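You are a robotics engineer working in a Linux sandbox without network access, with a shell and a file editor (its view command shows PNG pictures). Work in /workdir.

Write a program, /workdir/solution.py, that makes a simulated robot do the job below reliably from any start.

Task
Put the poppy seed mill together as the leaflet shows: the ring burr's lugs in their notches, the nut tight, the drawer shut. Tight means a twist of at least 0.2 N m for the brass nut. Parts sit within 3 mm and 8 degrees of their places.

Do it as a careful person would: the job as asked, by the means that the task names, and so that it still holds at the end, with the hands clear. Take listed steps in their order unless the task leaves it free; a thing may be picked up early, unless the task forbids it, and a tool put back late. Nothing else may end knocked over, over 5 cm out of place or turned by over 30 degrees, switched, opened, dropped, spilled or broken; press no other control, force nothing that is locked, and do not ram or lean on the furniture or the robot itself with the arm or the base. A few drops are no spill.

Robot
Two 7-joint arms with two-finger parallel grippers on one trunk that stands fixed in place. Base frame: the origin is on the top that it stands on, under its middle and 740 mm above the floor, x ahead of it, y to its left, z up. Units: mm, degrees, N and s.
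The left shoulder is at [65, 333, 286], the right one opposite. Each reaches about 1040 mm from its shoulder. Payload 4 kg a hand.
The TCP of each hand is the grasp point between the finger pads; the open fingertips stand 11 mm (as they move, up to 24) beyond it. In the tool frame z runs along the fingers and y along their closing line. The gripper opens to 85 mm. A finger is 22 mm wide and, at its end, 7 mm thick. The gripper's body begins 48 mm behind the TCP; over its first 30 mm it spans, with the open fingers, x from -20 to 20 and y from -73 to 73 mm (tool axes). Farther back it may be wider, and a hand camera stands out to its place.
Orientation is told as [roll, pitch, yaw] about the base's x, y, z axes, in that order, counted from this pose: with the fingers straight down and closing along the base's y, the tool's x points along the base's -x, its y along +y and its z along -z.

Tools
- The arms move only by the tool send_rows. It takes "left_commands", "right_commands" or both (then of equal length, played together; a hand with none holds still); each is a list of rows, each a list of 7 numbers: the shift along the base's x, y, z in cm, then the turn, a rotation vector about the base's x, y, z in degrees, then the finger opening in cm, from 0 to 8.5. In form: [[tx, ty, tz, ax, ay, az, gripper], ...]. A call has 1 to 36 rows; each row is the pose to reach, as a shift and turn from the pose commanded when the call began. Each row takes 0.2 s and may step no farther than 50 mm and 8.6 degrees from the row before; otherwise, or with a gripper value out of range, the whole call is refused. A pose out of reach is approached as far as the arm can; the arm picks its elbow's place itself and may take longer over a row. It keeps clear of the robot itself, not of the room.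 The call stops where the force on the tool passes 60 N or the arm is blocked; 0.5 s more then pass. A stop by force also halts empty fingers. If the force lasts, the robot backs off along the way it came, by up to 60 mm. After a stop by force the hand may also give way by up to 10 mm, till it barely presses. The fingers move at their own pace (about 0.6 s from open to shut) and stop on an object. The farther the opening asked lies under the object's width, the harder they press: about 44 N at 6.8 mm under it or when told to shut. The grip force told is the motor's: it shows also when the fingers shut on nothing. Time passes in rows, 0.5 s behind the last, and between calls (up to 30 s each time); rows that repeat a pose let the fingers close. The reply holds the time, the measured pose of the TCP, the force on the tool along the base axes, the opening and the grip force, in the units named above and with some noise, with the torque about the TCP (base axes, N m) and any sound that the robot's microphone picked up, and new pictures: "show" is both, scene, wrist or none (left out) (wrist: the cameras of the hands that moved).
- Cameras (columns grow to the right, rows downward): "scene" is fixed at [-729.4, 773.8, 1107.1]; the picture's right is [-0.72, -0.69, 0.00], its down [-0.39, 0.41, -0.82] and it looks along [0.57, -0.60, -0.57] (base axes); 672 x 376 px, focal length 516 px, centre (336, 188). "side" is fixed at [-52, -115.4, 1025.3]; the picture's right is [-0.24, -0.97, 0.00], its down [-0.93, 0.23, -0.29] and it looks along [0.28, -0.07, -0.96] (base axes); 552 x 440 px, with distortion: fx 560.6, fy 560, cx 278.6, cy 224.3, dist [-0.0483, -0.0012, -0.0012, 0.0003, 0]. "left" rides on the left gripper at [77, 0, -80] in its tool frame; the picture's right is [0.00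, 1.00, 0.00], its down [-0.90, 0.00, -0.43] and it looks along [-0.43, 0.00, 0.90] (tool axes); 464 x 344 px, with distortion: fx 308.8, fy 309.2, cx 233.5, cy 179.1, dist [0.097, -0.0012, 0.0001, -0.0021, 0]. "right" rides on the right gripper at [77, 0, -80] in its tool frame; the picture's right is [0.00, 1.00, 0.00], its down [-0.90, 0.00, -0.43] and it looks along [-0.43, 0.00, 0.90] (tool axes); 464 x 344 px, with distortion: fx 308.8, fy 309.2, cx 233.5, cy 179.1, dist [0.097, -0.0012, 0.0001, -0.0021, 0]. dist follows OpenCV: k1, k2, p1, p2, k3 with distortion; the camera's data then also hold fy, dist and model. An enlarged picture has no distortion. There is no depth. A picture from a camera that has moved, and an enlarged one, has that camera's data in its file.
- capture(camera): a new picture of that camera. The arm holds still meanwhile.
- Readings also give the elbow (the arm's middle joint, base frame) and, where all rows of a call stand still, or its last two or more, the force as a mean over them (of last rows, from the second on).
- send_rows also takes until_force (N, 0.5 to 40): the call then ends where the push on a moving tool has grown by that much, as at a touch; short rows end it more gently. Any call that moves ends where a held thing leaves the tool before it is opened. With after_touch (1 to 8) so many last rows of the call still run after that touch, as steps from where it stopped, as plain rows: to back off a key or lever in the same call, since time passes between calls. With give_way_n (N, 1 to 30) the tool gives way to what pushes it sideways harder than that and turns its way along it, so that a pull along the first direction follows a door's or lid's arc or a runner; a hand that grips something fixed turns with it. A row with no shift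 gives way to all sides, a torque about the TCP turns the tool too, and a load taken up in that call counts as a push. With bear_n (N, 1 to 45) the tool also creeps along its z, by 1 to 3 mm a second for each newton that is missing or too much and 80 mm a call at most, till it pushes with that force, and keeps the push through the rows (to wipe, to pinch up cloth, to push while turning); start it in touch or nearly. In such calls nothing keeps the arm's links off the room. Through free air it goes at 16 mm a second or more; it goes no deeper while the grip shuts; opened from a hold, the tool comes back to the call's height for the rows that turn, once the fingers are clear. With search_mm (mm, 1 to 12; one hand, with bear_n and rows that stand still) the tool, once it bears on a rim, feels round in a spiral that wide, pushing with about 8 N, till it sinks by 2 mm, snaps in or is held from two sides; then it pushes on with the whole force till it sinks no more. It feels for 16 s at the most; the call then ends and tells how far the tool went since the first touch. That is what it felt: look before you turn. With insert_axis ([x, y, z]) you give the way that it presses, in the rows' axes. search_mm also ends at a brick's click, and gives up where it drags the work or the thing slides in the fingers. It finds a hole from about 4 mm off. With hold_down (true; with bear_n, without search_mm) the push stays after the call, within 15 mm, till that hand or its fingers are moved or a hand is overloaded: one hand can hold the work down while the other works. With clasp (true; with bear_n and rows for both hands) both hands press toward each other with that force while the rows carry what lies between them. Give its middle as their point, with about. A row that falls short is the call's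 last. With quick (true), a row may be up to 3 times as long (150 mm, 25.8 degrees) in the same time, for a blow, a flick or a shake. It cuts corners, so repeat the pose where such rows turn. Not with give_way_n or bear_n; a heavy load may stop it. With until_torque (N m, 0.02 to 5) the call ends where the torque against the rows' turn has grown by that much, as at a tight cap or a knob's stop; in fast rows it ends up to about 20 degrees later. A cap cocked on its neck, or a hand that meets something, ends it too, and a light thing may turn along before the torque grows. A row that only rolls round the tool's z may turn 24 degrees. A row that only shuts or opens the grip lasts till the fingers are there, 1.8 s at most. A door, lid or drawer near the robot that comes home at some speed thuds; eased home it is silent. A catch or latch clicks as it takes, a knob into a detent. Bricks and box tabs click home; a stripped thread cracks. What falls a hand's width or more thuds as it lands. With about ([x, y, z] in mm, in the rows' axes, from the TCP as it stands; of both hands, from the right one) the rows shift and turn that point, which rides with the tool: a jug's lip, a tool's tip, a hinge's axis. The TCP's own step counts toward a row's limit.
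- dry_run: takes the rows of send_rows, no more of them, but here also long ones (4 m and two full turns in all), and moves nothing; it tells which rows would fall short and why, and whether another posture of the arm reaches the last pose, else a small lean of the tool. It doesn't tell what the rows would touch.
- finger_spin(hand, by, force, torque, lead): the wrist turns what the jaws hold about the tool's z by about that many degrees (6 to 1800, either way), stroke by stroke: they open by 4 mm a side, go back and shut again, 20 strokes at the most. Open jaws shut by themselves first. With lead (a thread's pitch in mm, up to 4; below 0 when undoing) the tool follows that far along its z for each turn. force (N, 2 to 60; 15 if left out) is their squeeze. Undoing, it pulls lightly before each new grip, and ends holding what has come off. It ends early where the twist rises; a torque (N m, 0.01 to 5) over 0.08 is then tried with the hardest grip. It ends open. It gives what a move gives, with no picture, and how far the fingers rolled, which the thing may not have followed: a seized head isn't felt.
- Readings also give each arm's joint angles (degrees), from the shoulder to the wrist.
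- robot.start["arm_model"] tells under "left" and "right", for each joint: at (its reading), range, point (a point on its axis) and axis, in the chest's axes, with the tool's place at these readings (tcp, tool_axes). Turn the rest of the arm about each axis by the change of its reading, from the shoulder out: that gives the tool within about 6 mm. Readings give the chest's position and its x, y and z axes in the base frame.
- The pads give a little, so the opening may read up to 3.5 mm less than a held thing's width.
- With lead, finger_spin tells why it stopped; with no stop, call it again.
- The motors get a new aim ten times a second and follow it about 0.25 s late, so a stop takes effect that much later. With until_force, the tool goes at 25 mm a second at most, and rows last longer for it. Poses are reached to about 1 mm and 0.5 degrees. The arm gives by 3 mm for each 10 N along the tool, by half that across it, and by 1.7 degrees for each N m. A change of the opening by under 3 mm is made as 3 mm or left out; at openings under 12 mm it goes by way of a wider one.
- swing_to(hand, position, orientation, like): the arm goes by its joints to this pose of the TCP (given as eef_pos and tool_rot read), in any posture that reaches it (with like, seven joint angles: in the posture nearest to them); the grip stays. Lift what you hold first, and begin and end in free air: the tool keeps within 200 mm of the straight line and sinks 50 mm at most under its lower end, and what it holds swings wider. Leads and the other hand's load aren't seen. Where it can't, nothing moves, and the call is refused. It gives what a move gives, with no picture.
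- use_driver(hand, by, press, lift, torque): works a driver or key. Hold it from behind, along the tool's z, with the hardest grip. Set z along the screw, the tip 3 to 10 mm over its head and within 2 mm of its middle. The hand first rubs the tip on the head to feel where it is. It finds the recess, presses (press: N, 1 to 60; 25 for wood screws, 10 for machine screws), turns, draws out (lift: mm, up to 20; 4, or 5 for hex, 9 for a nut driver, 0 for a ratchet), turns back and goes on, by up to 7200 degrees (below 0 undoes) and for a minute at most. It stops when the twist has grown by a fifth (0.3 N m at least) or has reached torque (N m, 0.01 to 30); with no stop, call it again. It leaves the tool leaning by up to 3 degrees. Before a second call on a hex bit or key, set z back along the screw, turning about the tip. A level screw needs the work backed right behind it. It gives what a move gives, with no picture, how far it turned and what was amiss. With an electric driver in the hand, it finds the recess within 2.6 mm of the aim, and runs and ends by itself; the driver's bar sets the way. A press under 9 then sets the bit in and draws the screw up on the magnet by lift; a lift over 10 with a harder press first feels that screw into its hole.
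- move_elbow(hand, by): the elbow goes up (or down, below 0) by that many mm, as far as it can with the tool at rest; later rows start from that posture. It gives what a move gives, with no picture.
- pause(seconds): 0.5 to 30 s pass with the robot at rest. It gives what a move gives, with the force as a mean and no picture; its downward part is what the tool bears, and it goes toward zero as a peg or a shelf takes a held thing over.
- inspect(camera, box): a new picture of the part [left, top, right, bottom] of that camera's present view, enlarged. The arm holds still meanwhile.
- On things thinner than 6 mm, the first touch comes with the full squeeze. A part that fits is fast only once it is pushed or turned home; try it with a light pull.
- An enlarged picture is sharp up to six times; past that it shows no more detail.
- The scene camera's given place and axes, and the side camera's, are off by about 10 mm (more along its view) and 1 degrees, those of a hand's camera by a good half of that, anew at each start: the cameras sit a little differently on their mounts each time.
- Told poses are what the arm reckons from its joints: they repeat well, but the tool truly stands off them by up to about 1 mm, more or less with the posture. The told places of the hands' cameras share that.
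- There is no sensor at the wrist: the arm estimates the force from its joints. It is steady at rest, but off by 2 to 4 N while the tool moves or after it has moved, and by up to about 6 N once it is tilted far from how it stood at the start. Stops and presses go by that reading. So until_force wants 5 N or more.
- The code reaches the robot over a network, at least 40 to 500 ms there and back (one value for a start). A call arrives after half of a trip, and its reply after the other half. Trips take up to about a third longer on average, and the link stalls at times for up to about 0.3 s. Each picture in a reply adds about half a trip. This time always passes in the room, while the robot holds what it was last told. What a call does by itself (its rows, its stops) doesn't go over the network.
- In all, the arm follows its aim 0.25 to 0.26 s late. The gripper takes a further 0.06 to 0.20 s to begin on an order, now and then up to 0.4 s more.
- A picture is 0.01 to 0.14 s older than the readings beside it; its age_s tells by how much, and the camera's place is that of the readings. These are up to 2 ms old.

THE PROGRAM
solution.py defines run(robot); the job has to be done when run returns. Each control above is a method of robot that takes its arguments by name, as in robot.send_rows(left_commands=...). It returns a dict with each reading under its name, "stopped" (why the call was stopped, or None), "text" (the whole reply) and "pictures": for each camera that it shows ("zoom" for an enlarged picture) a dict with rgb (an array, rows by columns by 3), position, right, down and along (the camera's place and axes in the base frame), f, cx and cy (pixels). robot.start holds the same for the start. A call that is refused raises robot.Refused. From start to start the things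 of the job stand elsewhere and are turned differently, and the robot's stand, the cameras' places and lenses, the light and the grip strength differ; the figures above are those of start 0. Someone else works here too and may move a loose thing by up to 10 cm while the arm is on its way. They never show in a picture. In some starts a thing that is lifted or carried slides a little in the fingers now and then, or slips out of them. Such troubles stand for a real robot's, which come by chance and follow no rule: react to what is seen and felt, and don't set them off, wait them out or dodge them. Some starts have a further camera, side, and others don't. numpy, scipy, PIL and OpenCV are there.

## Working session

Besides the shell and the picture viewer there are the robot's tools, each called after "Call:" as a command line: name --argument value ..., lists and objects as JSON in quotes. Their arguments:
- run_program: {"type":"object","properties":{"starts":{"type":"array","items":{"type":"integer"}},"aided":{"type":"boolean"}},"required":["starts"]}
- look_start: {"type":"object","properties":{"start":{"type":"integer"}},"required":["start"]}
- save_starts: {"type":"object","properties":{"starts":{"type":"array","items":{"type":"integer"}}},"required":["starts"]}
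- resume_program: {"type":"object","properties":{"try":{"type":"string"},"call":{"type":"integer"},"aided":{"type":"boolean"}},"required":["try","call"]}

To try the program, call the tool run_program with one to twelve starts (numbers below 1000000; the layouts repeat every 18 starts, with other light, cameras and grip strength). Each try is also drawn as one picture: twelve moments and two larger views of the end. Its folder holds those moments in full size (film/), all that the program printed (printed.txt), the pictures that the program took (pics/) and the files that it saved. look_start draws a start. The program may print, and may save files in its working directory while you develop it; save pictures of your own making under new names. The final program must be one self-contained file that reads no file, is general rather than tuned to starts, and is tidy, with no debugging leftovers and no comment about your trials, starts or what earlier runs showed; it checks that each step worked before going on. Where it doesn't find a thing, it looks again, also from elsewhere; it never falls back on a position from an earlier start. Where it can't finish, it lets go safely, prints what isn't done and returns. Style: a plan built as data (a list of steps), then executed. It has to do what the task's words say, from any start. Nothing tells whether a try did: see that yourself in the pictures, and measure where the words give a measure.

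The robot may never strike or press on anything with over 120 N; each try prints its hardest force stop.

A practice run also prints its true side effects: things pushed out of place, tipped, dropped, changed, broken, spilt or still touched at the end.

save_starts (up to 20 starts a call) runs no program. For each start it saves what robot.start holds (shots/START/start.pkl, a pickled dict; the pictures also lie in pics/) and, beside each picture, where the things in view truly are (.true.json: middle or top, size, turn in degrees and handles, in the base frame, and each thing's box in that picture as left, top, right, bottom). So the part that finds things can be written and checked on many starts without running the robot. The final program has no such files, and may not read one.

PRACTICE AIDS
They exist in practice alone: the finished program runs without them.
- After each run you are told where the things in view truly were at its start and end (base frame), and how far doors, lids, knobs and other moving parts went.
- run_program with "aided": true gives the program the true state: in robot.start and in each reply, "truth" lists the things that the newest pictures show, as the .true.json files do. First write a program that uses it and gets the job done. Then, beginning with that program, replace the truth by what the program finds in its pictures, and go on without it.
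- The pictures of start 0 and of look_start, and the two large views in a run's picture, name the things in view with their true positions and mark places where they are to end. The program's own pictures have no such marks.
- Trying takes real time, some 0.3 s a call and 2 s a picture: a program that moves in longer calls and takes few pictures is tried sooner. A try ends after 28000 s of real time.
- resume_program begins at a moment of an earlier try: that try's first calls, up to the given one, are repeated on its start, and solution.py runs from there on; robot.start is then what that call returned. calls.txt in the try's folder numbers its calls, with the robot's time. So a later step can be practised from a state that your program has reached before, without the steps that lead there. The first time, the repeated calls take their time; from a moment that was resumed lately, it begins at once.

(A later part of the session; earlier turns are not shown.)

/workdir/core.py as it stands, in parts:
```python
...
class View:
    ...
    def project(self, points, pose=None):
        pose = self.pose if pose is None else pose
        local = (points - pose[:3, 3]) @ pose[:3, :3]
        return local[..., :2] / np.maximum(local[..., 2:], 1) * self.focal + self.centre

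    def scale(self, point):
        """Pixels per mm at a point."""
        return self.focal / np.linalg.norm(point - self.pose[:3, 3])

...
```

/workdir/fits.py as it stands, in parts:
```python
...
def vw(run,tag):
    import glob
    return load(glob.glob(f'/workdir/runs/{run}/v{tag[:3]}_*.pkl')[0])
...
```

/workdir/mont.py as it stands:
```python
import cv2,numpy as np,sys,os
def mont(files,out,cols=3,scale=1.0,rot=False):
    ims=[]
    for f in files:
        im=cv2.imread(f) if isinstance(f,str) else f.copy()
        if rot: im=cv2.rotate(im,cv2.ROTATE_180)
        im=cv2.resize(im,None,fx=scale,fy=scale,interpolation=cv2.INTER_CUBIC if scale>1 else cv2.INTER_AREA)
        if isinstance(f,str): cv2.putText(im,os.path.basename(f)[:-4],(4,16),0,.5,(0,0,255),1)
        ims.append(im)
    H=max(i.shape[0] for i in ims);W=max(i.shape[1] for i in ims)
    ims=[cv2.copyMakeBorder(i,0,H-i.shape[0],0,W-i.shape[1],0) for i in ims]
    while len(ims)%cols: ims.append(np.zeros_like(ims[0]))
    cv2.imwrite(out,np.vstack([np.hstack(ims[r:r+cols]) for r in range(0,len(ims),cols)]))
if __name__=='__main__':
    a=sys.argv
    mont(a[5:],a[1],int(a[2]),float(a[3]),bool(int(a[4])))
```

```bash
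cd /workdir && cat src/h_work.py; cat trace.py x2.py offline.py t11.py
```

```text
# ------------------------------------------------------------------------------ handling the parts

TOUCH = 8.0                         # the push at which a guarded move stops
SEATED, SHUT = 2.5, 2.0             # how near to its seat a part, and the drawer, has to be seen
NUT_GRIP_Z, NUT_WIDTH = CRANK_TOP + 3.5, 26.0
THREAD_TURN = 6 * 360               # from the start of the thread to the nut's seat
STROKE, STROKE_TWIST = 240, 0.35    # a stroke on the nut, and the twist in N m that ends it
PROOF_TWIST = 0.22                  # the measured twist in N m that shows the nut to be tight
PUSH_PATH = [*range(102, 70, -8), *range(70, 6, -4), *np.arange(6, -4.1, -1.25)]


@dataclass
class Load:
    """A part in the fingers."""
    shape: Shape
    grasped: np.ndarray             # its pose in the tool's frame when it was grasped
    pose: np.ndarray                # the same as last seen
    score: float                    # how well it showed when it was grasped
    width: float

    @property
    def sphere(self):
        return np.array([[*self.shape.centre(self.pose), self.shape.size]])


class Job(Lookout):
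    """Takes the parts from the table and fits them."""

    def __init__(self, robot):
        super().__init__(robot)
        self.load, self.failed_grasps, self.mishap_at = None, [], TABLE_STATIONS[0]
        self.mishaps = (Setback, robot.Refused, ValueError, cv2.error)

    @property
    def holding(self):
        return self.load is not None and self.arm.width > self.load.width - 2.5

    def check_grip(self):
        if not self.holding:
            raise Setback(f"the {self.load.shape.name} slipped out of the fingers")

    def feel_to(self, pose, pace=5.0):
        """Move the load toward a pose of the tool until it touches; gives what is left of the way."""
        self.arm.go(pose, pace, until_force=TOUCH)
        self.check_grip()
        return (pose - self.arm.pose)[:3, 3]

    def take(self, shape, transfer, way_out=30 * UP):
        """Grasp a part and draw it clear of where it stands, on the table or on the mill."""
        arm, grip, on_table = transfer.arm, transfer.grip, shape in self.bench.loose
        self.use(arm)
        arm.grip(grip.opening)
        self.failed_grasps.append(transfer.source @ transfer.spin @ grip.tool)
        self.travel(self.failed_grasps[-1] @ shift(z=-HOVER))
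        pose = (self.sight(shape) if on_table else transfer.source) @ transfer.spin
        tool = pose @ grip.tool
        self.bench.loose.pop(shape, None)
        arm.settle(tool @ shift(z=-42))
        arm.go(tool, 5, until_force=TOUCH)
        if np.linalg.norm((tool - arm.pose)[:3, 3]) > 3.5:
            arm.go(tool @ shift(z=-HOVER))
            raise Setback(f"the fingers did not get round the {shape.name}")
        arm.grip(0)
        if not max(grip.width - 4, 1.5) < arm.width < grip.width + 3.5:
            self.let_go(grip.opening)
            raise Setback(f"the fingers shut on something else than the {shape.name}")
        pose, score = follow_push(arm.look(shape.centre(pose), shape.size + 10), shape, pose,
                                  arm.pads[:3, 3], self.bench.things())
        self.load = Load(shape, invert(arm.pose) @ pose, invert(arm.pose) @ pose, score, arm.width)
        arm.move(way_out, pace=6)
        try:
            self.check_grip()
            self.sight_load()
        except Setback:
            if on_table and self.holding:
                self.put_down(pose)
            raise
        self.failed_grasps.pop()

    def sight_load(self):
        """Measure the part in the fingers. One view cannot tell a long slide well enough."""
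        arm, load = self.arm, self.load
        grasped, pads = arm.pose @ load.grasped, arm.pads
        view = arm.look(load.shape.centre(grasped), load.shape.size + 12)
        pose, score = follow_slide(view, load.shape, grasped, pads, self.bench.things())
        slide = np.linalg.norm((pose @ invert(grasped) @ pads - pads)[:3, 3])
        if slide > LEAST_SLIDE or score < min(0.45, 0.7 * load.score):
            raise Setback(f"the {load.shape.name} has slid in the fingers")
        load.pose = invert(arm.pose) @ pose

    def let_go(self, opening):
        self.load = None
        self.arm.grip(max(opening, 14))
        self.arm.reach(self.arm.pose @ shift(z=-35))

    def put_down(self, goal):
        """Lower the load on to the table, to a pose right below it."""
        self.feel_to(moved(goal @ invert(self.load.pose), -4 * UP))
        self.bench.loose[self.load.shape] = goal
        self.let_go(self.load.width + 10)

    def set_down(self, goals):
        """Stand the load on the table, at the handiest of the goal poses."""
        load, tools = self.load, goals @ invert(self.load.pose)
        costs, _ = path_costs(self.bench, self.arm, load.shape, place_paths(tools, -UP, 0, 45),
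                              load.width + 10, 14)
        self.travel(moved(tools[costs.argmin()], 60 * UP), load.sphere)
        self.put_down(goals[costs.argmin()])

    def relocate(self, shape, transfer):
        self.take(shape, transfer)
        self.set_down(transfer.goal[None])

    def ease(self, shape, grips, onward):
        """Move a part elsewhere if `onward`, which plans its next move from a pose, finds it awkward."""
        direct = onward(self.bench.loose[shape])
        if not direct or direct.cost > AWKWARD:
            transfer = plan_setting_down(self.bench, self.ready_arms, shape, grips, onward, self.failed_grasps)
            if transfer and (not direct or transfer.cost < direct.cost - 1):
                self.relocate(shape, transfer)

    def make_handy(self, part, earlier=()):
        """See that a part stands upright, and where it is easy to fit once the earlier ones are in."""
        shape, bench = part.shape, self.bench

        def righting(pose):
            return plan_righting(bench.with_loose(shape, pose), self.ready_arms, part, self.failed_grasps)

        def fitting(pose):
            later = bench.with_fitted(earlier).with_loose(shape, pose)
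            return plan_fitting(later, self.ready_arms, part, self.failed_grasps)

        if shape not in bench.loose:
            self.find_again(shape, self.mishap_at)
        if lean(bench.loose[shape]) > TIPPED:
            self.ease(shape, part.side_grips, righting)
            transfer = righting(bench.loose[shape])
            if not transfer:
                raise DeadEnd(f"there is no room to stand the {shape.name} up")
            self.relocate(shape, transfer)
        self.ease(shape, part.grips, fitting)

    def insert(self, part, seat):
        """Bring the load to where it is let go; `seat` is its pose in the mill's frame."""
        arm, load, mill = self.arm, self.load, self.bench.mill
        way = mill[:3, :3] @ part.way

        def tool(back, trial=part.trials[0]):
            return moved(mill @ seat @ shift(*trial[:3]) @ turn("z", trial[3]) @ invert(load.pose), -way * back)

        def sight():
            self.sight_load()
            view = arm.look(carry(mill, np.array([part.focus]))[0], 75)
            return self.sight_mill(view, [(arm.pose @ load.pose, load.shape.solids)])

        self.travel(raised(tool(part.entry)), load.sphere)
        self.sight_load()
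        self.feel_to(tool(part.entry))
        try:
            arm.settle(tool(part.entry))
            for trial in part.trials:
                self.feel_to(tool(part.mouth, trial))
                mill = sight()
                arm.settle(tool(part.mouth, trial))
                press = 3.0 if part.release == part.rest else 0.0
                if self.feel_to(tool(part.release - press, trial), 3) @ way - press < (2.5 if press else 1.3):
                    return
            raise Setback(f"the {load.shape.name} does not go in")
        except Setback:
            if self.holding:
                arm.move(way * ((tool(part.entry) - arm.pose)[:3, 3] @ way), pace=8)
            raise

    def check_seat(self, part):
        """Note a part as fitted if it is on its seat; gives its pose if it is stuck short of that."""
        back, pose = self.sight_on_mill(part) or (np.inf, None)
        if back > part.rest + SEATED:
            return pose
        self.bench.fitted[part.shape] = part.seat
        return None

    def fit(self, part):
        shape, bench = part.shape, self.bench
        stuck = None if shape in bench.loose or shape in bench.fitted else self.check_seat(part)
        if shape in bench.fitted:
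            return
        if stuck is None:
            self.make_handy(part)
        transfer = plan_fitting(bench if stuck is None else bench.with_loose(shape, stuck),
                                self.ready_arms, part, self.failed_grasps)
        if not transfer:
            bench.loose.pop(shape, None)
            raise Setback(f"there is no room to grasp the {shape.name}")
        seat, way = invert(bench.mill) @ transfer.goal, bench.mill[:3, :3] @ part.way
        if stuck is None:
            self.take(shape, transfer)
        else:
            self.take(shape, transfer, -way * (part.entry - (transfer.goal - stuck)[:3, 3] @ way))
        self.insert(part, seat)
        self.let_go(self.load.width + 9)
        self.check_seat(part)
        if shape not in bench.fitted:
            raise Setback(f"the {shape.name} is not on its seat")

    def check_home(self, part, tolerance):
        """Tell whether a fitted part is all the way home; it is fitted anew if it is not there at all."""
        found = self.sight_on_mill(part)
        if not found:
            del self.bench.fitted[part.shape]
        return found is not None and found[0] < tolerance

    def straddle_nut(self, stroke):
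        """Bring the open fingers round the nut, with the wrist wound back for a stroke."""
        choices = []
        for arm in self.ready_arms:
            tools = (self.mill_for[arm.side] @ shift(z=NUT_GRIP_Z + fingertips(NUT_WIDTH))
                     @ NUT.spins @ FINGERS_DOWN)
            joints, margins = postures(arm, tools)
            best = np.abs(joints[:, 6] * arm.chain.roll_sense + stroke / 2).argmin()
            choices.append((min(margins[best], 30), arm, tools[best]))
        _, arm, tool = max(choices, key=lambda item: item[0])
        self.use(arm)
        self.travel(raised(tool))
        if abs(arm.width - NUT_WIDTH - 10) > 3:
            arm.grip(NUT_WIDTH + 10)
        arm.go(tool, 5, until_force=TOUCH)
        if arm.pose[2, 3] > tool[2, 3] + 4:
            raise Setback("the fingers did not get round the nut")
        arm.settle(tool)
        return arm

    def turn_nut(self):
        """Give the nut one stroke; tells whether a rising twist ended it."""
        arm = self.straddle_nut(STROKE)
        arm.grip(0)
        if arm.width < NUT_WIDTH - 5:
            del self.bench.fitted[NUT]
            self.let_go(NUT_WIDTH + 10)
            raise Setback("the nut is not on the thread")
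        stopped = arm.send(np.outer(np.linspace(0, 1, 31)[1:], [0, 0, 0, 0, 0, -STROKE]), until_torque=STROKE_TWIST)
        arm.grip(NUT_WIDTH + 10)
        return bool(stopped)

    def twist_nut(self, degrees, twist):
        """Turn the nut a little; tells whether it stood the twist."""
        arm = self.straddle_nut(degrees)
        reply = arm.read(self.robot.finger_spin(hand=arm.side, by=degrees, force=30, torque=twist, lead=0.01))
        return "torque" in (reply["stopped"] or "")

    def tighten(self, part):
        """Run the nut down until it stands the proof, and nip it up beyond that."""
        self.fit(part)
        tight = any((self.turn_nut() or turned >= THREAD_TURN) and self.twist_nut(120, PROOF_TWIST)
                    for turned in range(STROKE, 2 * THREAD_TURN, STROKE))
        if tight:
            self.twist_nut(30, STROKE_TWIST)
        if not (self.check_home(part, SEATED) and tight):
            raise Setback("the nut is not tight")

    def shut(self, part):
        """Push the drawer home by its knob. The fingers rise with it as it rights itself on the sill."""
        self.fit(part)
        plan = plan_pushing(self.bench, self.ready_arms, part)
        if not plan:
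            raise DeadEnd("there is no room to push the drawer")
        arm, tool = plan
        self.use(arm)
        way, home = self.bench.mill[:3, :3] @ part.way, self.bench.mill @ tool
        path = np.array([moved(home, -way * back - UP * knob_sag(back)) for back in PUSH_PATH])
        arm.grip(0)
        self.travel(moved(path[0], 50 * UP))
        arm.go(path[0], 5, until_force=TOUCH)
        arm.send(np.c_[(path - arm.pose)[:, :3, 3], np.zeros((len(path), 3))], until_force=1.5 * TOUCH)
        arm.move(-15 * way)
        self.let_go(0)
        arm.grip(WIDE_OPEN)
        if not self.check_home(part, SHUT):
            raise Setback("the drawer is not shut")

    def recover(self):
        """Put down what is held, and get the hand clear."""
        arm = self.arm
        if self.holding:
            with suppress(*self.mishaps):
                self.set_down(standing_places(self.bench, self.ready_arms, self.load.shape))
            self.mishap_at = arm.pose[:2, 3]
        if self.holding:
            arm.move((20 - arm.pose[2, 3]) * UP, pace=8, until_force=TOUCH)
            self.let_go(self.load.width + 10)
        self.load = None
        arm.go(raised(arm.pose))
        arm.grip(WIDE_OPEN)

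    def carry_out(self, step):
        """Do a step, trying again after a setback; tells whether it got done."""
        for _ in range(step.tries):
            try:
                step.action(self, *step.arguments)
                return True
            except self.mishaps as mishap:
                print(f"{step.what}: {mishap}")
                if self.arm:
                    self.mishap_at = self.arm.pose[:2, 3]
                    with suppress(*self.mishaps):
                        self.recover()
                if isinstance(mishap, DeadEnd):
                    break
        return False


# ---- dev tracing (never part of the final program)
import itertools, time as _time, traceback
_log = []
def LOG(*a):
    _log.append(' '.join(str(x) for x in a)); open('log.txt', 'w').write('\n'.join(_log) + '\n')
class Tap:
    def __init__(s, robot):
        s._r = robot; s.start = robot.start; s.Refused = robot.Refused; s.last = robot.start; s.n = 0; s.truth = {}
    def __getattr__(s, name):
        def call(**kw):
            rep = getattr(s._r, name)(**kw); s.n += 1
            t = rep.get('truth')
            for x in (t['things'] if isinstance(t, dict) else t or []): s.truth[x['name']] = x
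            if 'time_s' in rep and 'left_eef_pos' in rep:
                s.last = rep
                ex = [l for l in rep['text'].split('\n') if not l.split(':')[0].startswith(('left_', 'right_', 'chest', 'time', 'truth')) and 'joints allow' not in l]
                if ex: LOG('    #%d' % s.n, name, ' | '.join(ex).replace('; the commanded pose now lies on the row\'s line, as far along as the tool got', '')[:300])
            return rep
        return call
G = {}
def _wrap(owner, name, after=None, before=None):
    f = owner[name] if isinstance(owner, dict) else getattr(owner, name)
    def g(*a, **k):
        b = before(*a, **k) if before else None
        r = f(*a, **k)
        if after: after(r, b, *a, **k)
        return r
    if isinstance(owner, dict): owner[name] = g
    else: setattr(owner, name, g)
def rel(a, b): return np.round(pv(invert(a) @ b), 1).tolist()
def at(): return '#%d t%.0f' % (G['tap'].n, G['tap'].last['time_s'])
_n = itertools.count()
def _kept(v, b, arm, *a, **k):
    v.tag = '%03d_%s' % (next(_n), arm.side[0]); G['view'] = v.tag
    ok, jpg = cv2.imencode('.png', np.clip(v.rgb, 0, 255).astype(np.uint8))
    pickle.dump(dict(png=jpg, focal=v.focal, centre=v.centre, told=v.told, error=v.camera.error.copy(), cal=v.camera.calibrated, tool=v.fingers[0][0], width=arm.width, call=G['tap'].n), open('v' + v.tag + '.pkl', 'wb'))
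def _pack(others):
    names = {id(s.solids): s.name for s in PARTS + [MILL]}
    return [(p, names[id(s)]) for p, s in others]
_calls = []
def _record(fn, view, shape, args, others, result):
    _calls.append(dict(fn=fn, view=view.tag, shape=shape.name, args=args, others=_pack(others), result=result)); pickle.dump(_calls, open('fits.pkl', 'wb'))
def install():
    g = globals()
    _wrap(Arm, 'look', _kept); _wrap(Arm, 'look_round', _kept)
    def det(r, b, view, shape, others=(), **k):
        _record('detect', view, shape, (), others, r)
        LOG('  detect', view.tag, shape.name, r and (np.round(pv(r[0]), 1)[[0, 1, 2, 5]].tolist(), round(float(r[1]), 2)))
    _wrap(g, 'detect', det)
    _wrap(g, 'calibrate', lambda r, b, s, *a: LOG('calibrate', len(s), pv(r[0]), s[0][0].camera.error, round(r[1], 3)))
    _wrap(g, 'leaflet_foot', lambda r, b, *a: LOG('easel', r is not None and pv(r)))
    def fs(r, b, view, shape, pose, pads, others):
        _record('follow_slide', view, shape, (pose, pads), others, r)
        LOG('  slide', view.tag, shape.name, np.round(pv(invert(pads) @ r[0] @ invert(pose) @ pads), 1).tolist(), round(float(r[1]), 2), 'w', G['job'].arm.width)
    _wrap(g, 'follow_slide', fs)
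    def fa(r, b, view, shape, poses, others):
        _record('find_along', view, shape, (poses,), others, r)
        LOG('  along', view.tag, shape.name, np.round(pv(invert(G['job'].bench.mill) @ r[0]), 1).tolist(), round(float(r[1]), 2))
    _wrap(g, 'find_along', fa)
    _wrap(Job, 'sight_mill', lambda r, b, job, view, *a: LOG('  mill', view.tag, rel(job.bench.mill, r)))
    _wrap(Job, 'take', lambda r, b, job, shape, t, *a: LOG('  taken', at(), 'w', job.arm.width, G['tap'].last[job.arm.side + '_finger_force'], 'in hand', rel(invert(t.grip.tool), job.load.pose)),
          lambda job, shape, t, *a: LOG('take', at(), shape.name, t.arm.side, 'cost %.1f lean %.0f' % (t.cost, 180 - lean(t.grip.tool))))
    def ft(r, b, job, pose, *a):
        LOG('  feel', at(), 'left', r.round(1).tolist(), 'part', np.round(pv(invert(job.bench.mill) @ job.arm.pose @ job.load.pose), 1).tolist(), 'F', job.arm.force.tolist())
    _wrap(Job, 'feel_to', ft)
    _wrap(Job, 'turn_nut', lambda r, b, job: LOG('  roll', at(), r, 'J', job.arm.joints[[2, 6]].tolist()))
    def fp(r, b, view, shape, pose, pivot, others, reach=4):
        if reach == 4:
            _record('follow_push', view, shape, (pose, pivot), others, r)
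            LOG('  push', view.tag, shape.name, np.round(pv(invert(pose) @ r[0]), 1)[[0, 1, 5]].tolist(), round(float(r[1]), 2))
    _wrap(g, 'follow_push', fp)
    def dt(r, b, view, shape, others):
        if shape.rests:
            _record('detect_tipped', view, shape, (), others, r)
            LOG('  tipped', view.tag, shape.name, r and (np.round(pv(r[0]), 1).tolist(), round(float(r[1]), 2)))
    _wrap(g, 'detect_tipped', dt)
    _wrap(Job, 'set_down', lambda r, b, job, goals: LOG('set down', at(), len(goals)))
    def step_start(job, step):
        G['job'] = job; LOG('==', at(), step.what, 'cpu %.0f' % _time.process_time())
        b = job.bench; name = lambda d: {s.name: p for s, p in d.items()}
        pickle.dump(dict(call=G['tap'].n, mill=b.mill, easel=b.easel, loose=name(b.loose), fitted=name(b.fitted), work_area=b.work_area, mill_for=job.mill_for, arm=job.arm and job.arm.side,
                         cams={h: (a.camera.error, a.camera.calibrated, a.opening) for h, a in job.arms.items()}, start=G['start']), open('state%02d.pkl' % PLAN0.index(step), 'wb'))
    _wrap(Job, 'carry_out', None, step_start)
    g['print'] = lambda *a: (LOG('!!', at(), *a), __import__('builtins').print(at(), *a))
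PLAN0 = list(PLAN)
_run = run
RESUME = None
def run(robot):
    tap = G['tap'] = Tap(robot); install()
    if RESUME:
        st = pickle.load(open('/workdir/runs/%s/state%02d.pkl' % RESUME, 'rb')); tap.start = st['start']; tap.n = st['call']
        init = Job.__init__; shapes = {s.name: s for s in PARTS}
        def restore(job, rb):
            init(job, rb); now = rb.pause(seconds=.5); b = job.bench
            b.mill, b.easel, b.work_area, job.mill_for = st['mill'], st['easel'], st['work_area'], st['mill_for']
            b.loose = {shapes[n]: p for n, p in st['loose'].items()}; b.fitted = {shapes[n]: p for n, p in st['fitted'].items()}
            for h, a in job.arms.items(): a.read(now); a.camera.error, a.camera.calibrated, a.opening = st['cams'][h]
            job.arm = job.arms[st['arm']]
        Job.__init__ = restore; del PLAN[:RESUME[1]]
    s = tap.start
    G['start'] = {**{k: v for k, v in s.items() if k not in ('pictures', 'truth')}, 'pictures': {h: {**s['pictures'][h], 'rgb': np.zeros(s['pictures'][h]['rgb'].shape, np.uint8)} for h in ('left', 'right')}}
    try: _run(tap)
    except Exception: LOG(traceback.format_exc()); raise
    LOG('end', at(), 'cpu %.0f' % _time.process_time())


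# ---- practice only: lay the funnel on its side, forget it, go on
def _topple(job):
    b = job.bench
    goals = np.array([s @ turn("z", y) @ FUNNEL.rests[0] @ k for s in free_spots(b, job.ready_arms, FUNNEL)[:1] for y in range(0, 360, 45) for k in FUNNEL.spins[::3]])
    t = best_transfer(b, job.ready_arms, FUNNEL, FUNNEL_PART.side_grips, goals, -UP, 0, 45)
    job.relocate(FUNNEL, t); LOG('laid at', pv(t.goal))
    job.mishap_at = job.arm.pose[:2, 3]; del b.loose[FUNNEL]
    job.recover()
_fit = Job.fit
def _fit_once(job, part):
    if part is FUNNEL_PART and not G.get('toppled'):
        G['toppled'] = 1; _topple(job)
    _fit(job, part)
PLAN[8].action = _fit_once
del PLAN[9:]
import sys, glob, time
from dev import *
MILLS={0:(320,-145),3:(370,-195),4:(320,-145),6:(420,-345),11:(420,-445),13:(420,-245),14:(420,-195),17:(320,-145)}
class Fake:
    def __init__(s,st): s.start=st
def truth(s):
    th={}
    for f in glob.glob(f'/workdir/shots/{s}/pics/*.true.json'):
        for t in json.load(open(f))['things']:
            if t['name']!='leaflet' or abs(t['centre'][1]-MILLS.get(s,(420,-145))[1])<200: th[t['name']]=t
    return th
def stand(T, sh):
    t = T[sh.name]; return shift(*t['centre'][:2]) @ turn('z', t['yaw'] + (90 if sh is DRAWER else 0)) @ shift(-sh.middle[0])
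def setup(s):
    rb=Fake(pickle.load(open(f'/workdir/shots/{s}/start.pkl','rb'))); T=truth(s)
    arms=[Arm(rb,h) for h in ('right','left')]
    b=Bench(shift(*MILLS.get(s,(420,-145))), loose={p.shape:stand(T,p.shape) for p in ORDER}); b.mark_work_area()
    l=T.get('leaflet',dict(centre=[b.mill[0,3]+205,b.mill[1,3]],yaw=0)); b.easel=invert(b.mill)@shift(*l['centre'][:2])@turn('z',(l['yaw']+45)%90-45)@shift(-100)
    return b,arms,T
if __name__=='__main__':
  for s in map(int,sys.argv[2:]) if len(sys.argv)>2 else range(18):
    b,arms,T=setup(s); out=[]; t0=time.time()
    if sys.argv[1]=='r' or s in (6,11) and sys.argv[1]=='c': arms=arms[:1]
    for p in ORDER:
        t=plan_fitting(b,arms,p); d=lambda t: f'{t.arm.side[0]}{t.cost:.1f}/{180-lean(t.grip.tool):.0f}' if t else 'NONE'
        txt=d(t)
        if not t or t.cost>AWKWARD: txt+=' stage '+d(plan_setting_down(b,b,arms,p))
        out.append(p.shape.name.split()[-1 if p.shape not in (CONE,RING) else 0][:4]+' '+txt)
        del b.loose[p.shape]; b.fitted[p.shape]=p.seat
    print(s,' | '.join(out),f'{time.time()-t0:.0f}s',flush=True)
from dev import *
import sys
class Fake:
    def __init__(s,st): s.start=st
def state(run,k):
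    st=pickle.load(open(f'runs/{run}/state{k:02d}.pkl','rb')); shapes={s.name:s for s in PARTS}
    b=Bench(st['mill'],st['easel'],{shapes[n]:p for n,p in st['loose'].items()},{shapes[n]:p for n,p in st['fitted'].items()},st['work_area'])
    arms=[Arm(Fake(st['start']),h) for h in ('right','left')]
    return b,arms
d=lambda t: f'{t.arm.side[0]}{t.cost:.1f}/{180-lean(t.grip.tool):.0f}' if t else 'NONE'
if __name__=='__main__':
    b,arms=state(sys.argv[1],4)
    for s,p in b.loose.items(): print(s.name,pv(p))
    print(pv(b.mill),pv(b.easel))
    print('now',d(plan_fitting(b,arms,NUT_PART)))
    print('later',d(plan_fitting(b.with_fitted(ORDER[:5]),arms,NUT_PART)))
    def fitting(pose): return plan_fitting(b.with_fitted(ORDER[:5]).with_loose(NUT,pose),arms,NUT_PART)
    print('move',d(plan_setting_down(b,arms,NUT,NUT_PART.grips,fitting)))
```

```bash
cd /workdir && cat lg.sh; ls runs | tail -50 | tr '\n' ' '; echo; grep -v '^    #' runs/034_start385/log.txt | cut -c1-170 | sed -n '1,200p' | awk '/put the thrust/{f=1} f' | head -60
```

```text
#!/bin/bash
# lg.sh run [from-pattern] [lines]
sed 's/np.float64//g; s/send_rows stopped in//; s/the force on the tool changed by as much as was asked/FORCE/; s/ hand)//' /workdir/runs/$1/log.txt | awk -v p="${2:-==}" 'f||$0~p{f=1;print}' | head -${3:-150} | cut -c1-170
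027_start117 028_start180 028_start182 028_start183 028_start184 028_start186 028_start187 028_start191 028_start193 028_start194 028_start197 029_start187 030_start360 030_start361 030_start362 030_start363 030_start364 030_start365 030_start366 030_start367 030_start368 030_start369 030_start370 030_start371 031_start372 031_start373 031_start374 031_start375 031_start376 031_start377 031_start378 031_start379 031_start380 031_start381 031_start382 031_start383 032_start380 033_start380 034_start384 034_start385 034_start386 034_start387 034_start388 034_start389 034_start390 034_start391 034_start392 034_start393 034_start394 034_start395 
== #47 t154 put the thrust washer on the shaft cpu 56
take #47 t154 thrust washer left cost 0.0 lean 0
  detect 012_l seed drawer None
  detect 012_l ring burr None
  detect 012_l crank None
  detect 012_l cone burr ([311.8, -214.1, -0.0, 0.0], 0.86)
  detect 012_l brass nut ([141.6, -210.0, -0.0, 0.0], 0.94)
  detect 012_l thrust washer ([223.4, -204.7, 0.0, 0.0], 0.91)
  detect 013_l thrust washer ([223.5, -204.6, 0.0, 0.0], 0.94)
  push 014_l thrust washer [0.4, 0.4, 0.0] 0.76
  slide 015_l thrust washer [-0.1, -0.1, 0.0, 0.0, -0.0, 0.0] 0.75 w 22.8
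  taken #60 t198 w 22.8 43.6 in hand [0.3, 0.3, 0.0, -0.0, -0.0, -0.0]
!! #62 t202 put the thrust washer on the shaft: the left arm was stopped: stopped (left hand): the held thing left the tool; the commanded pose is now the measured one
  mill 016_l [-0.3, 0.3, -0.0, 0.0, 0.0, 0.0]
  along 016_l thrust washer [-0.2, 0.4, 92.7, -0.4, -0.6, 0.0] 0.0
  detect 017_l thrust washer None
  detect 018_l thrust washer None
  detect 019_l thrust washer None
  detect 020_l thrust washer ([239.5, -249.2, -0.0, 0.0], 0.67)
  detect 021_l thrust washer ([241.0, -248.8, -0.0, 0.0], 0.71)
take #95 t236 thrust washer left cost 1.7 lean 0
  detect 022_l seed drawer None
  detect 022_l ring burr None
  detect 022_l crank ([239.7, -249.1, 0.0, -108.4], 0.91)
  detect 022_l cone burr ([311.5, -214.2, -0.0, 0.0], 0.91)
  detect 022_l brass nut ([141.5, -210.4, -0.0, 0.0], 0.93)
  detect 022_l thrust washer None
  detect 023_l thrust washer None
  push 023_l thrust washer [-2.3, -2.1, 0.0] 0.84
  push 024_l thrust washer [6.0, -2.0, -0.0] 0.28
  slide 025_l thrust washer [0.2, -0.2, 0.0, -0.0, 0.0, 0.0] 0.21 w 21.9
  taken #108 t270 w 21.9 43.8 in hand [6.1, -2.3, -0.2, 0.2, 0.4, -0.0]
  slide 026_l thrust washer [-0.3, 0.5, 6.0, -0.0, -0.0, -0.0] 0.26 w 21.9
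!! #111 t274 put the thrust washer on the shaft: the thrust washer has slid in the fingers
  feel #114 t294 left [-0.3, 0.0, -3.8] part [-140.0, 29.5, -0.2, 0.0, -0.1, -0.1] F [-0.2, -1.6, 3.9]
set down #116 t296 48
take #118 t300 thrust washer left cost 0.0 lean 0
  detect 027_l seed drawer ([254.0, -37.1, 0.0, -139.8], 0.26)
  detect 027_l brass funnel None
  detect 027_l ring burr None
  detect 027_l crank ([273.5, -112.3, 0.0, 12.9], 0.81)
  detect 027_l cone burr ([312.0, -214.5, 0.0, 0.0], 0.68)
  detect 027_l brass nut None
  detect 027_l thrust washer ([272.0, -111.1, -0.0, 0.0], 0.33)
!! #122 t311 put the thrust washer on the shaft: the crank stood elsewhere
take #124 t324 thrust washer left cost 3.2 lean 0
  detect 028_l seed drawer ([170.8, -78.4, -0.0, 48.0], 0.44)
  detect 028_l brass funnel None
  detect 028_l ring burr None
  detect 028_l crank ([273.6, -112.4, -0.0, 11.7], 0.89)
  detect 028_l cone burr ([312.5, -214.9, -0.0, 0.0], 0.79)
  detect 028_l brass nut None
  detect 028_l thrust washer None
  detect 029_l thrust washer None
  push 029_l thrust washer [-4.8, 2.7, 0.0] 0.85
  push 030_l thrust washer [-3.7, -3.4, 0.0] 0.1
  slide 031_l thrust washer [-0.3, 0.2, -0.0, 0.0, 0.0, -0.0] 0.13 w 21.9
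  taken #135 t358 w 21.9 44.3 in hand [-3.5, -3.2, -0.8, 0.2, 0.4, 0.0]
  slide 032_l thrust washer [-0.2, -0.2, 0.0, 0.0, 0.0, -0.0] 0.15 w 21.6
  feel #139 t366 left [-0.0, 0.0, -0.6] part [0.0, -0.1, 164.6, -0.1, 0.0, 14.9] F [-0.2, -1.3, 0.3]
```

```bash
cd /workdir && grep -v '^    #' runs/034_start393/log.txt | cut -c1-170 | awk '/put the thrust/{f=1} f' | head -60; grep -v '^    #' runs/034_start393/log.txt | cut -c1-170 | grep 'crank' | head -8; cat dev_util.py fits.py
```

```text
== #52 t175 put the thrust washer on the shaft cpu 71
take #52 t175 thrust washer left cost 0.0 lean 0
  detect 013_l brass funnel None
  detect 013_l thrust washer ([460.2, -27.0, 0.0, 0.0], 0.94)
  detect 014_l thrust washer ([460.2, -26.9, 0.0, 0.0], 0.97)
  push 015_l thrust washer [-0.1, 0.1, 0.0] 0.86
  slide 016_l thrust washer [0.0, -0.5, 0.0, -0.0, -0.0, -0.0] 0.8 w 21.5
  taken #65 t213 w 21.5 36.0 in hand [-0.3, -0.1, 0.1, -0.1, -0.2, 0.3]
!! #67 t218 put the thrust washer on the shaft: the left arm was stopped: stopped (left hand): the held thing left the tool; the commanded pose is now the measured one
  mill 017_l [-0.0, 0.2, 0.0, 0.0, 0.0, 0.0]
  along 017_l thrust washer [0.0, 0.6, 94.0, -0.3, 0.3, 0.0] 0.0
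  detect 018_l thrust washer None
  detect 019_l thrust washer None
  detect 020_l thrust washer None
  detect 021_l thrust washer None
  detect 022_l thrust washer ([205.8, -270.0, -0.0, 0.0], 0.65)
  detect 023_l thrust washer None
  detect 024_l thrust washer None
  detect 025_l thrust washer None
  detect 026_l thrust washer ([204.6, -271.5, -0.0, 0.0], 0.57)
  detect 027_r thrust washer None
  detect 028_r thrust washer None
  detect 029_r thrust washer None
  detect 030_r thrust washer None
  detect 031_r thrust washer None
  detect 032_r thrust washer None
  detect 033_r thrust washer None
  detect 034_l thrust washer None
  detect 035_l thrust washer None
  detect 036_l thrust washer None
take #176 t382 thrust washer left cost 1.7 lean 0
  detect 037_l seed drawer None
  detect 037_l cone burr ([232.8, -347.4, -0.0, 0.0], 0.9)
  detect 037_l brass nut None
  detect 037_l crank ([205.3, -270.0, -0.0, 25.9], 0.85)
  detect 037_l thrust washer ([203.7, -270.4, -0.0, 0.0], 0.32)
  detect 038_l thrust washer ([203.6, -270.3, -0.0, 0.0], 0.46)
  push 038_l thrust washer [-2.2, -0.4, 0.0] 0.75
  push 039_l thrust washer [1.8, -0.3, 0.0] 0.56
  slide 040_l thrust washer [0.2, 0.1, -0.0, -0.0, -0.0, -0.0] 0.41 w 21.8
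  taken #189 t418 w 21.8 36.6 in hand [1.8, 0.1, -0.2, 0.3, 0.1, 0.3]
  slide 041_l thrust washer [-0.2, -0.1, 0.0, -0.0, 0.0, 0.0] 0.4 w 21.8
  feel #193 t426 left [-0.3, 0.2, 0.3] part [0.2, -0.0, 163.7, -0.4, 0.1, -135.1] F [2.0, 0.4, 0.9]
  feel #197 t431 left [2.0, 2.3, -8.7] part [-2.1, -2.3, 140.7, -0.2, -0.2, -135.2] F [0.5, -2.2, 1.8]
  slide 042_l thrust washer [-0.4, 0.3, 0.0, 0.0, 0.0, -0.0] 0.38 w 20.7
!! #199 t433 put the thrust washer on the shaft: the thrust washer has slid in the fingers
  feel #203 t452 left [-0.1, -0.3, -5.7] part [-124.6, 105.1, 1.7, -0.3, 0.0, -0.1] F [1.8, 1.7, 0.9]
set down #205 t454 48
take #207 t458 thrust washer left cost 0.0 lean 0
  detect 043_l seed drawer None
  detect 043_l brass funnel None
  detect 043_l crank ([289.2, -39.9, -0.0, -153.1], 0.87)
  detect 043_l thrust washer ([290.0, -38.4, -0.0, 0.0], 0.49)
!! #211 t466 put the thrust washer on the shaft: the crank stood elsewhere
take #213 t476 thrust washer left cost 1.7 lean 0
  detect 044_l seed drawer None
  detect 044_l brass funnel ([341.8, 77.4, -0.0, 0.0], 0.69)
  detect 044_l crank ([289.2, -40.0, -0.0, -153.6], 0.88)
  detect 044_l thrust washer None
  detect 045_l thrust washer None
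== #52 t175 make sure the crank can be got at later cpu 71
  detect 037_l crank ([205.3, -270.0, -0.0, 25.9], 0.85)
  detect 043_l crank ([289.2, -39.9, -0.0, -153.1], 0.87)
!! #211 t466 put the thrust washer on the shaft: the crank stood elsewhere
  detect 044_l crank ([289.2, -40.0, -0.0, -153.6], 0.88)
  detect 066_l crank ([289.3, -39.8, 0.0, -153.2], 0.91)
  detect 070_l crank ([289.8, -39.8, -0.0, -153.1], 0.86)
  detect 092_l crank ([289.7, -39.8, -0.0, -153.2], 0.88)


# ---- dev helpers
import pickle, json
np.set_printoptions(precision=2, suppress=True, linewidth=200)
def overlay(view, items, name, others=()):
    im = cv2.resize(np.clip(view.rgb, 0, 255).astype(np.uint8)[:, :, ::-1], None, fx=2, fy=2, interpolation=cv2.INTER_CUBIC) if view.rgb.shape[1] < 600 else np.clip(view.rgb, 0, 255).astype(np.uint8)[:, :, ::-1].copy()
    k = 2 if view.rgb.shape[1] < 600 else 1
    for shape, pose in items:
        e = visible_edges(view, shape, pose, others)
        for u, v in view.project(carry(pose, e[:, :3])):
            cv2.circle(im, (int((u + .5) * k * 16 - 8), int((v + .5) * k * 16 - 8)), 20, (0, 0, 255), -1, cv2.LINE_AA, 4)
    cv2.imwrite(name + '.jpg', im, [cv2.IMWRITE_JPEG_QUALITY, 90])
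def keep(view, name):
    pickle.dump(dict(rgb=np.clip(view.rgb, 0, 255).astype(np.uint8), focal=view.focal, centre=view.centre, told=view.told, error=view.camera.error.copy(), cal=view.camera.calibrated, tool=view.fingers[0][0], width=2 * abs(view.fingers[0][1][3].offsets[4])), open(name + '.pkl', 'wb'))
def load(name):
    d = pickle.load(open(name, 'rb')); v = View.__new__(View)
    v.rgb = (d['rgb'] if 'rgb' in d else cv2.imdecode(d['png'], 1)).astype(np.float32); v.focal = d['focal']; v.centre = d['centre']; v.told = d['told']; v.camera = Camera(None, d['error'], d['cal']); v.fingers = [(d['tool'], finger_solids(d['width']))]
    return v
def pv(p):
    return np.r_[p[:3, 3], Rotation.from_matrix(p[:3, :3]).as_euler('xyz', degrees=True)].round(2).tolist()
class Spy:
    """wraps robot: remembers last reply, logs stops and sounds"""
    def __init__(s, robot, first=None):
        s._r = robot; s.start = dict(robot.start); s.Refused = robot.Refused; s.last = robot.start; s.n = 0; s.truth = {}
        if first and 'left' not in s.start.get('pictures', {}):
            s.start = pickle.load(open(first, 'rb'))
        s._t(robot.start)
    def _t(s, rep):
        t = rep.get('truth')
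        if t:
            for x in (t['things'] if isinstance(t, dict) else t): s.truth[x['name']] = x
    def __getattr__(s, name):
        def call(**kw):
            rep = getattr(s._r, name)(**kw); s.n += 1; s._t(rep)
            if 'time_s' in rep:
                s.last = rep
                ex = [l for l in rep['text'].split('\n') if not l.split(':')[0].startswith(('left_', 'right_', 'chest', 'time', 'truth')) and 'joints allow' not in l]
                if ex: print('    #%d' % s.n, name, ' | '.join(ex)[:400])
            return rep
        return call
    def st(s, h, tag=''):
        r = s.last
        print(tag, '#%d' % s.n, r['time_s'], r[h + '_eef_pos'], r[h + '_tool_rot'], 'F', r[h + '_contact_force'], 'T', r[h + '_wrist_torque'], 'w', r[h + '_grip_width'], r[h + '_finger_force'])
def tool_at(p, yaw, tilt=0): return moved(turn('z', yaw) @ turn('y', tilt) @ FINGERS_DOWN, p)
def resume(robot, s):
    now = robot.start
    robot = Spy(robot, f'/workdir/shots/{s}/start.pkl')
    L, R = Arm(robot, 'left'), Arm(robot, 'right')
    if 'left_eef_pos' not in now: now = robot.pause(seconds=.5)
    for a in (L, R): a.read(now); a.opening = 0 if now[a.side + '_finger_force'] > 5 else min(85, a.width)
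    return robot, L, R
"""fits.py run cols scale tag[:fn] ...  -> v/a.png with the recorded fits drawn"""
import sys; sys.path.insert(0,'/workdir')
from dev import *
from mont import mont
SH={s.name:s for s in PARTS+[MILL]}
def calls(run): return pickle.load(open(f'/workdir/runs/{run}/fits.pkl','rb'))
def vw(run,tag):
    import glob
    return load(glob.glob(f'/workdir/runs/{run}/v{tag[:3]}_*.pkl')[0])
def oth(c): return [(p,SH[n].solids) for p,n in c['others']]
def draw(v,items,label=''):
    im=np.clip(v.rgb,0,255).astype(np.uint8)[:,:,::-1].copy(); k=2 if im.shape[1]<600 else 1
    im=cv2.resize(im,None,fx=k,fy=k,interpolation=cv2.INTER_CUBIC)
    for sh,pose,others in items:
        e=visible_edges(v,sh,pose,others)
        for u,w in v.project(carry(pose,e[:,:3])): cv2.circle(im,(int((u+.5)*k*16-8),int((w+.5)*k*16-8)),28,(0,0,255),-1,cv2.LINE_AA,4)
    cv2.putText(im,label,(5,30),0,1,(255,0,255),2); return im
if __name__=='__main__':
    ims=[]; run=sys.argv[1]
    for t in sys.argv[4:]:
        if ':' in t: run,t=t.split(':')
        C=calls(run); v=vw(run,t)
        ims.append(draw(v,[(SH[c['shape']],c['result'][0],oth(c)) for c in C if c['view'][:3]==t and c['result']],t))
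    mont(ims,'v/a.png',int(sys.argv[2]),float(sys.argv[3]))
```

```bash
cd /workdir && cat > t14.py <<'E'
from fits import *
ims=[]
for run,tags,p in (('034_start385',['017','018','019','020'],(278,-171,11)),('034_start393',['018','019','020','021'],(489,15,11))):
    for t in tags:
        v=vw(run,t); u=v.project(np.array([p],float))[0].astype(int); s=v.scale(np.array(p,float))
        print(run,t,u,v.rgb.shape,round(s,2))
        im=np.clip(v.rgb,0,255).astype(np.uint8)[:,:,::-1]
        im=cv2.copyMakeBorder(im,400,400,400,400,cv2.BORDER_CONSTANT); r=int(40*s); u=np.clip(u+400,r,np.array(im.shape[1::-1])-r)
        ims.append(cv2.resize(im[u[1]-r:u[1]+r,u[0]-r:u[0]+r],(300,300),interpolation=cv2.INTER_CUBIC))
mont(ims,'v/a.png',4,1)
E
python3 t14.py; grep -i -A12 'truly\|end' runs/034_start385/*.txt | grep -i 'washer' | head; ls runs/034_start385 | grep -v '^v[0-9]' | head -30
```

```text
034_start385 017 [429 400] (673, 900, 3) 1.86
034_start385 018 [437 383] (673, 900, 3) 1.19
034_start385 019 [620 390] (673, 900, 3) 1.15
034_start385 020 [413 448] (673, 900, 3) 1.17
034_start393 018 [208 236] (673, 900, 3) 1.76
034_start393 019 [295 279] (673, 900, 3) 1.17
034_start393 020 [392 125] (673, 900, 3) 1.14
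034_start393 021 [ 69 422] (673, 900, 3) 1.02
runs/034_start385/log.txt-take #118 t300 thrust washer left cost 0.0 lean 0
runs/034_start385/log.txt-  detect 027_l thrust washer ([272.0, -111.1, -0.0, 0.0], 0.33)
runs/034_start385/log.txt-!! #122 t311 put the thrust washer on the shaft: the crank stood elsewhere
runs/034_start385/log.txt-take #124 t324 thrust washer left cost 3.2 lean 0
runs/034_start385/log.txt-  slide 033_l thrust washer [0.1, 0.1, 9.0, -0.0, -0.0, 0.0] 0.22 w 21.6
runs/034_start385/log.txt-!! #145 t373 put the thrust washer on the shaft: the thrust washer has slid in the fingers
runs/034_start385/log.txt-take #153 t388 thrust washer left cost 0.0 lean 0
runs/034_start385/log.txt-  detect 034_l thrust washer None
runs/034_start385/log.txt-  detect 035_l thrust washer None
runs/034_start385/log.txt-  push 035_l thrust washer [-5.1, -2.2, 0.0] 0.39
calls.txt
film
film.png
fits.pkl
log.txt
pics
printed.txt
solution.py
state00.pkl
state01.pkl
state02.pkl
state03.pkl
state04.pkl
state05.pkl
```

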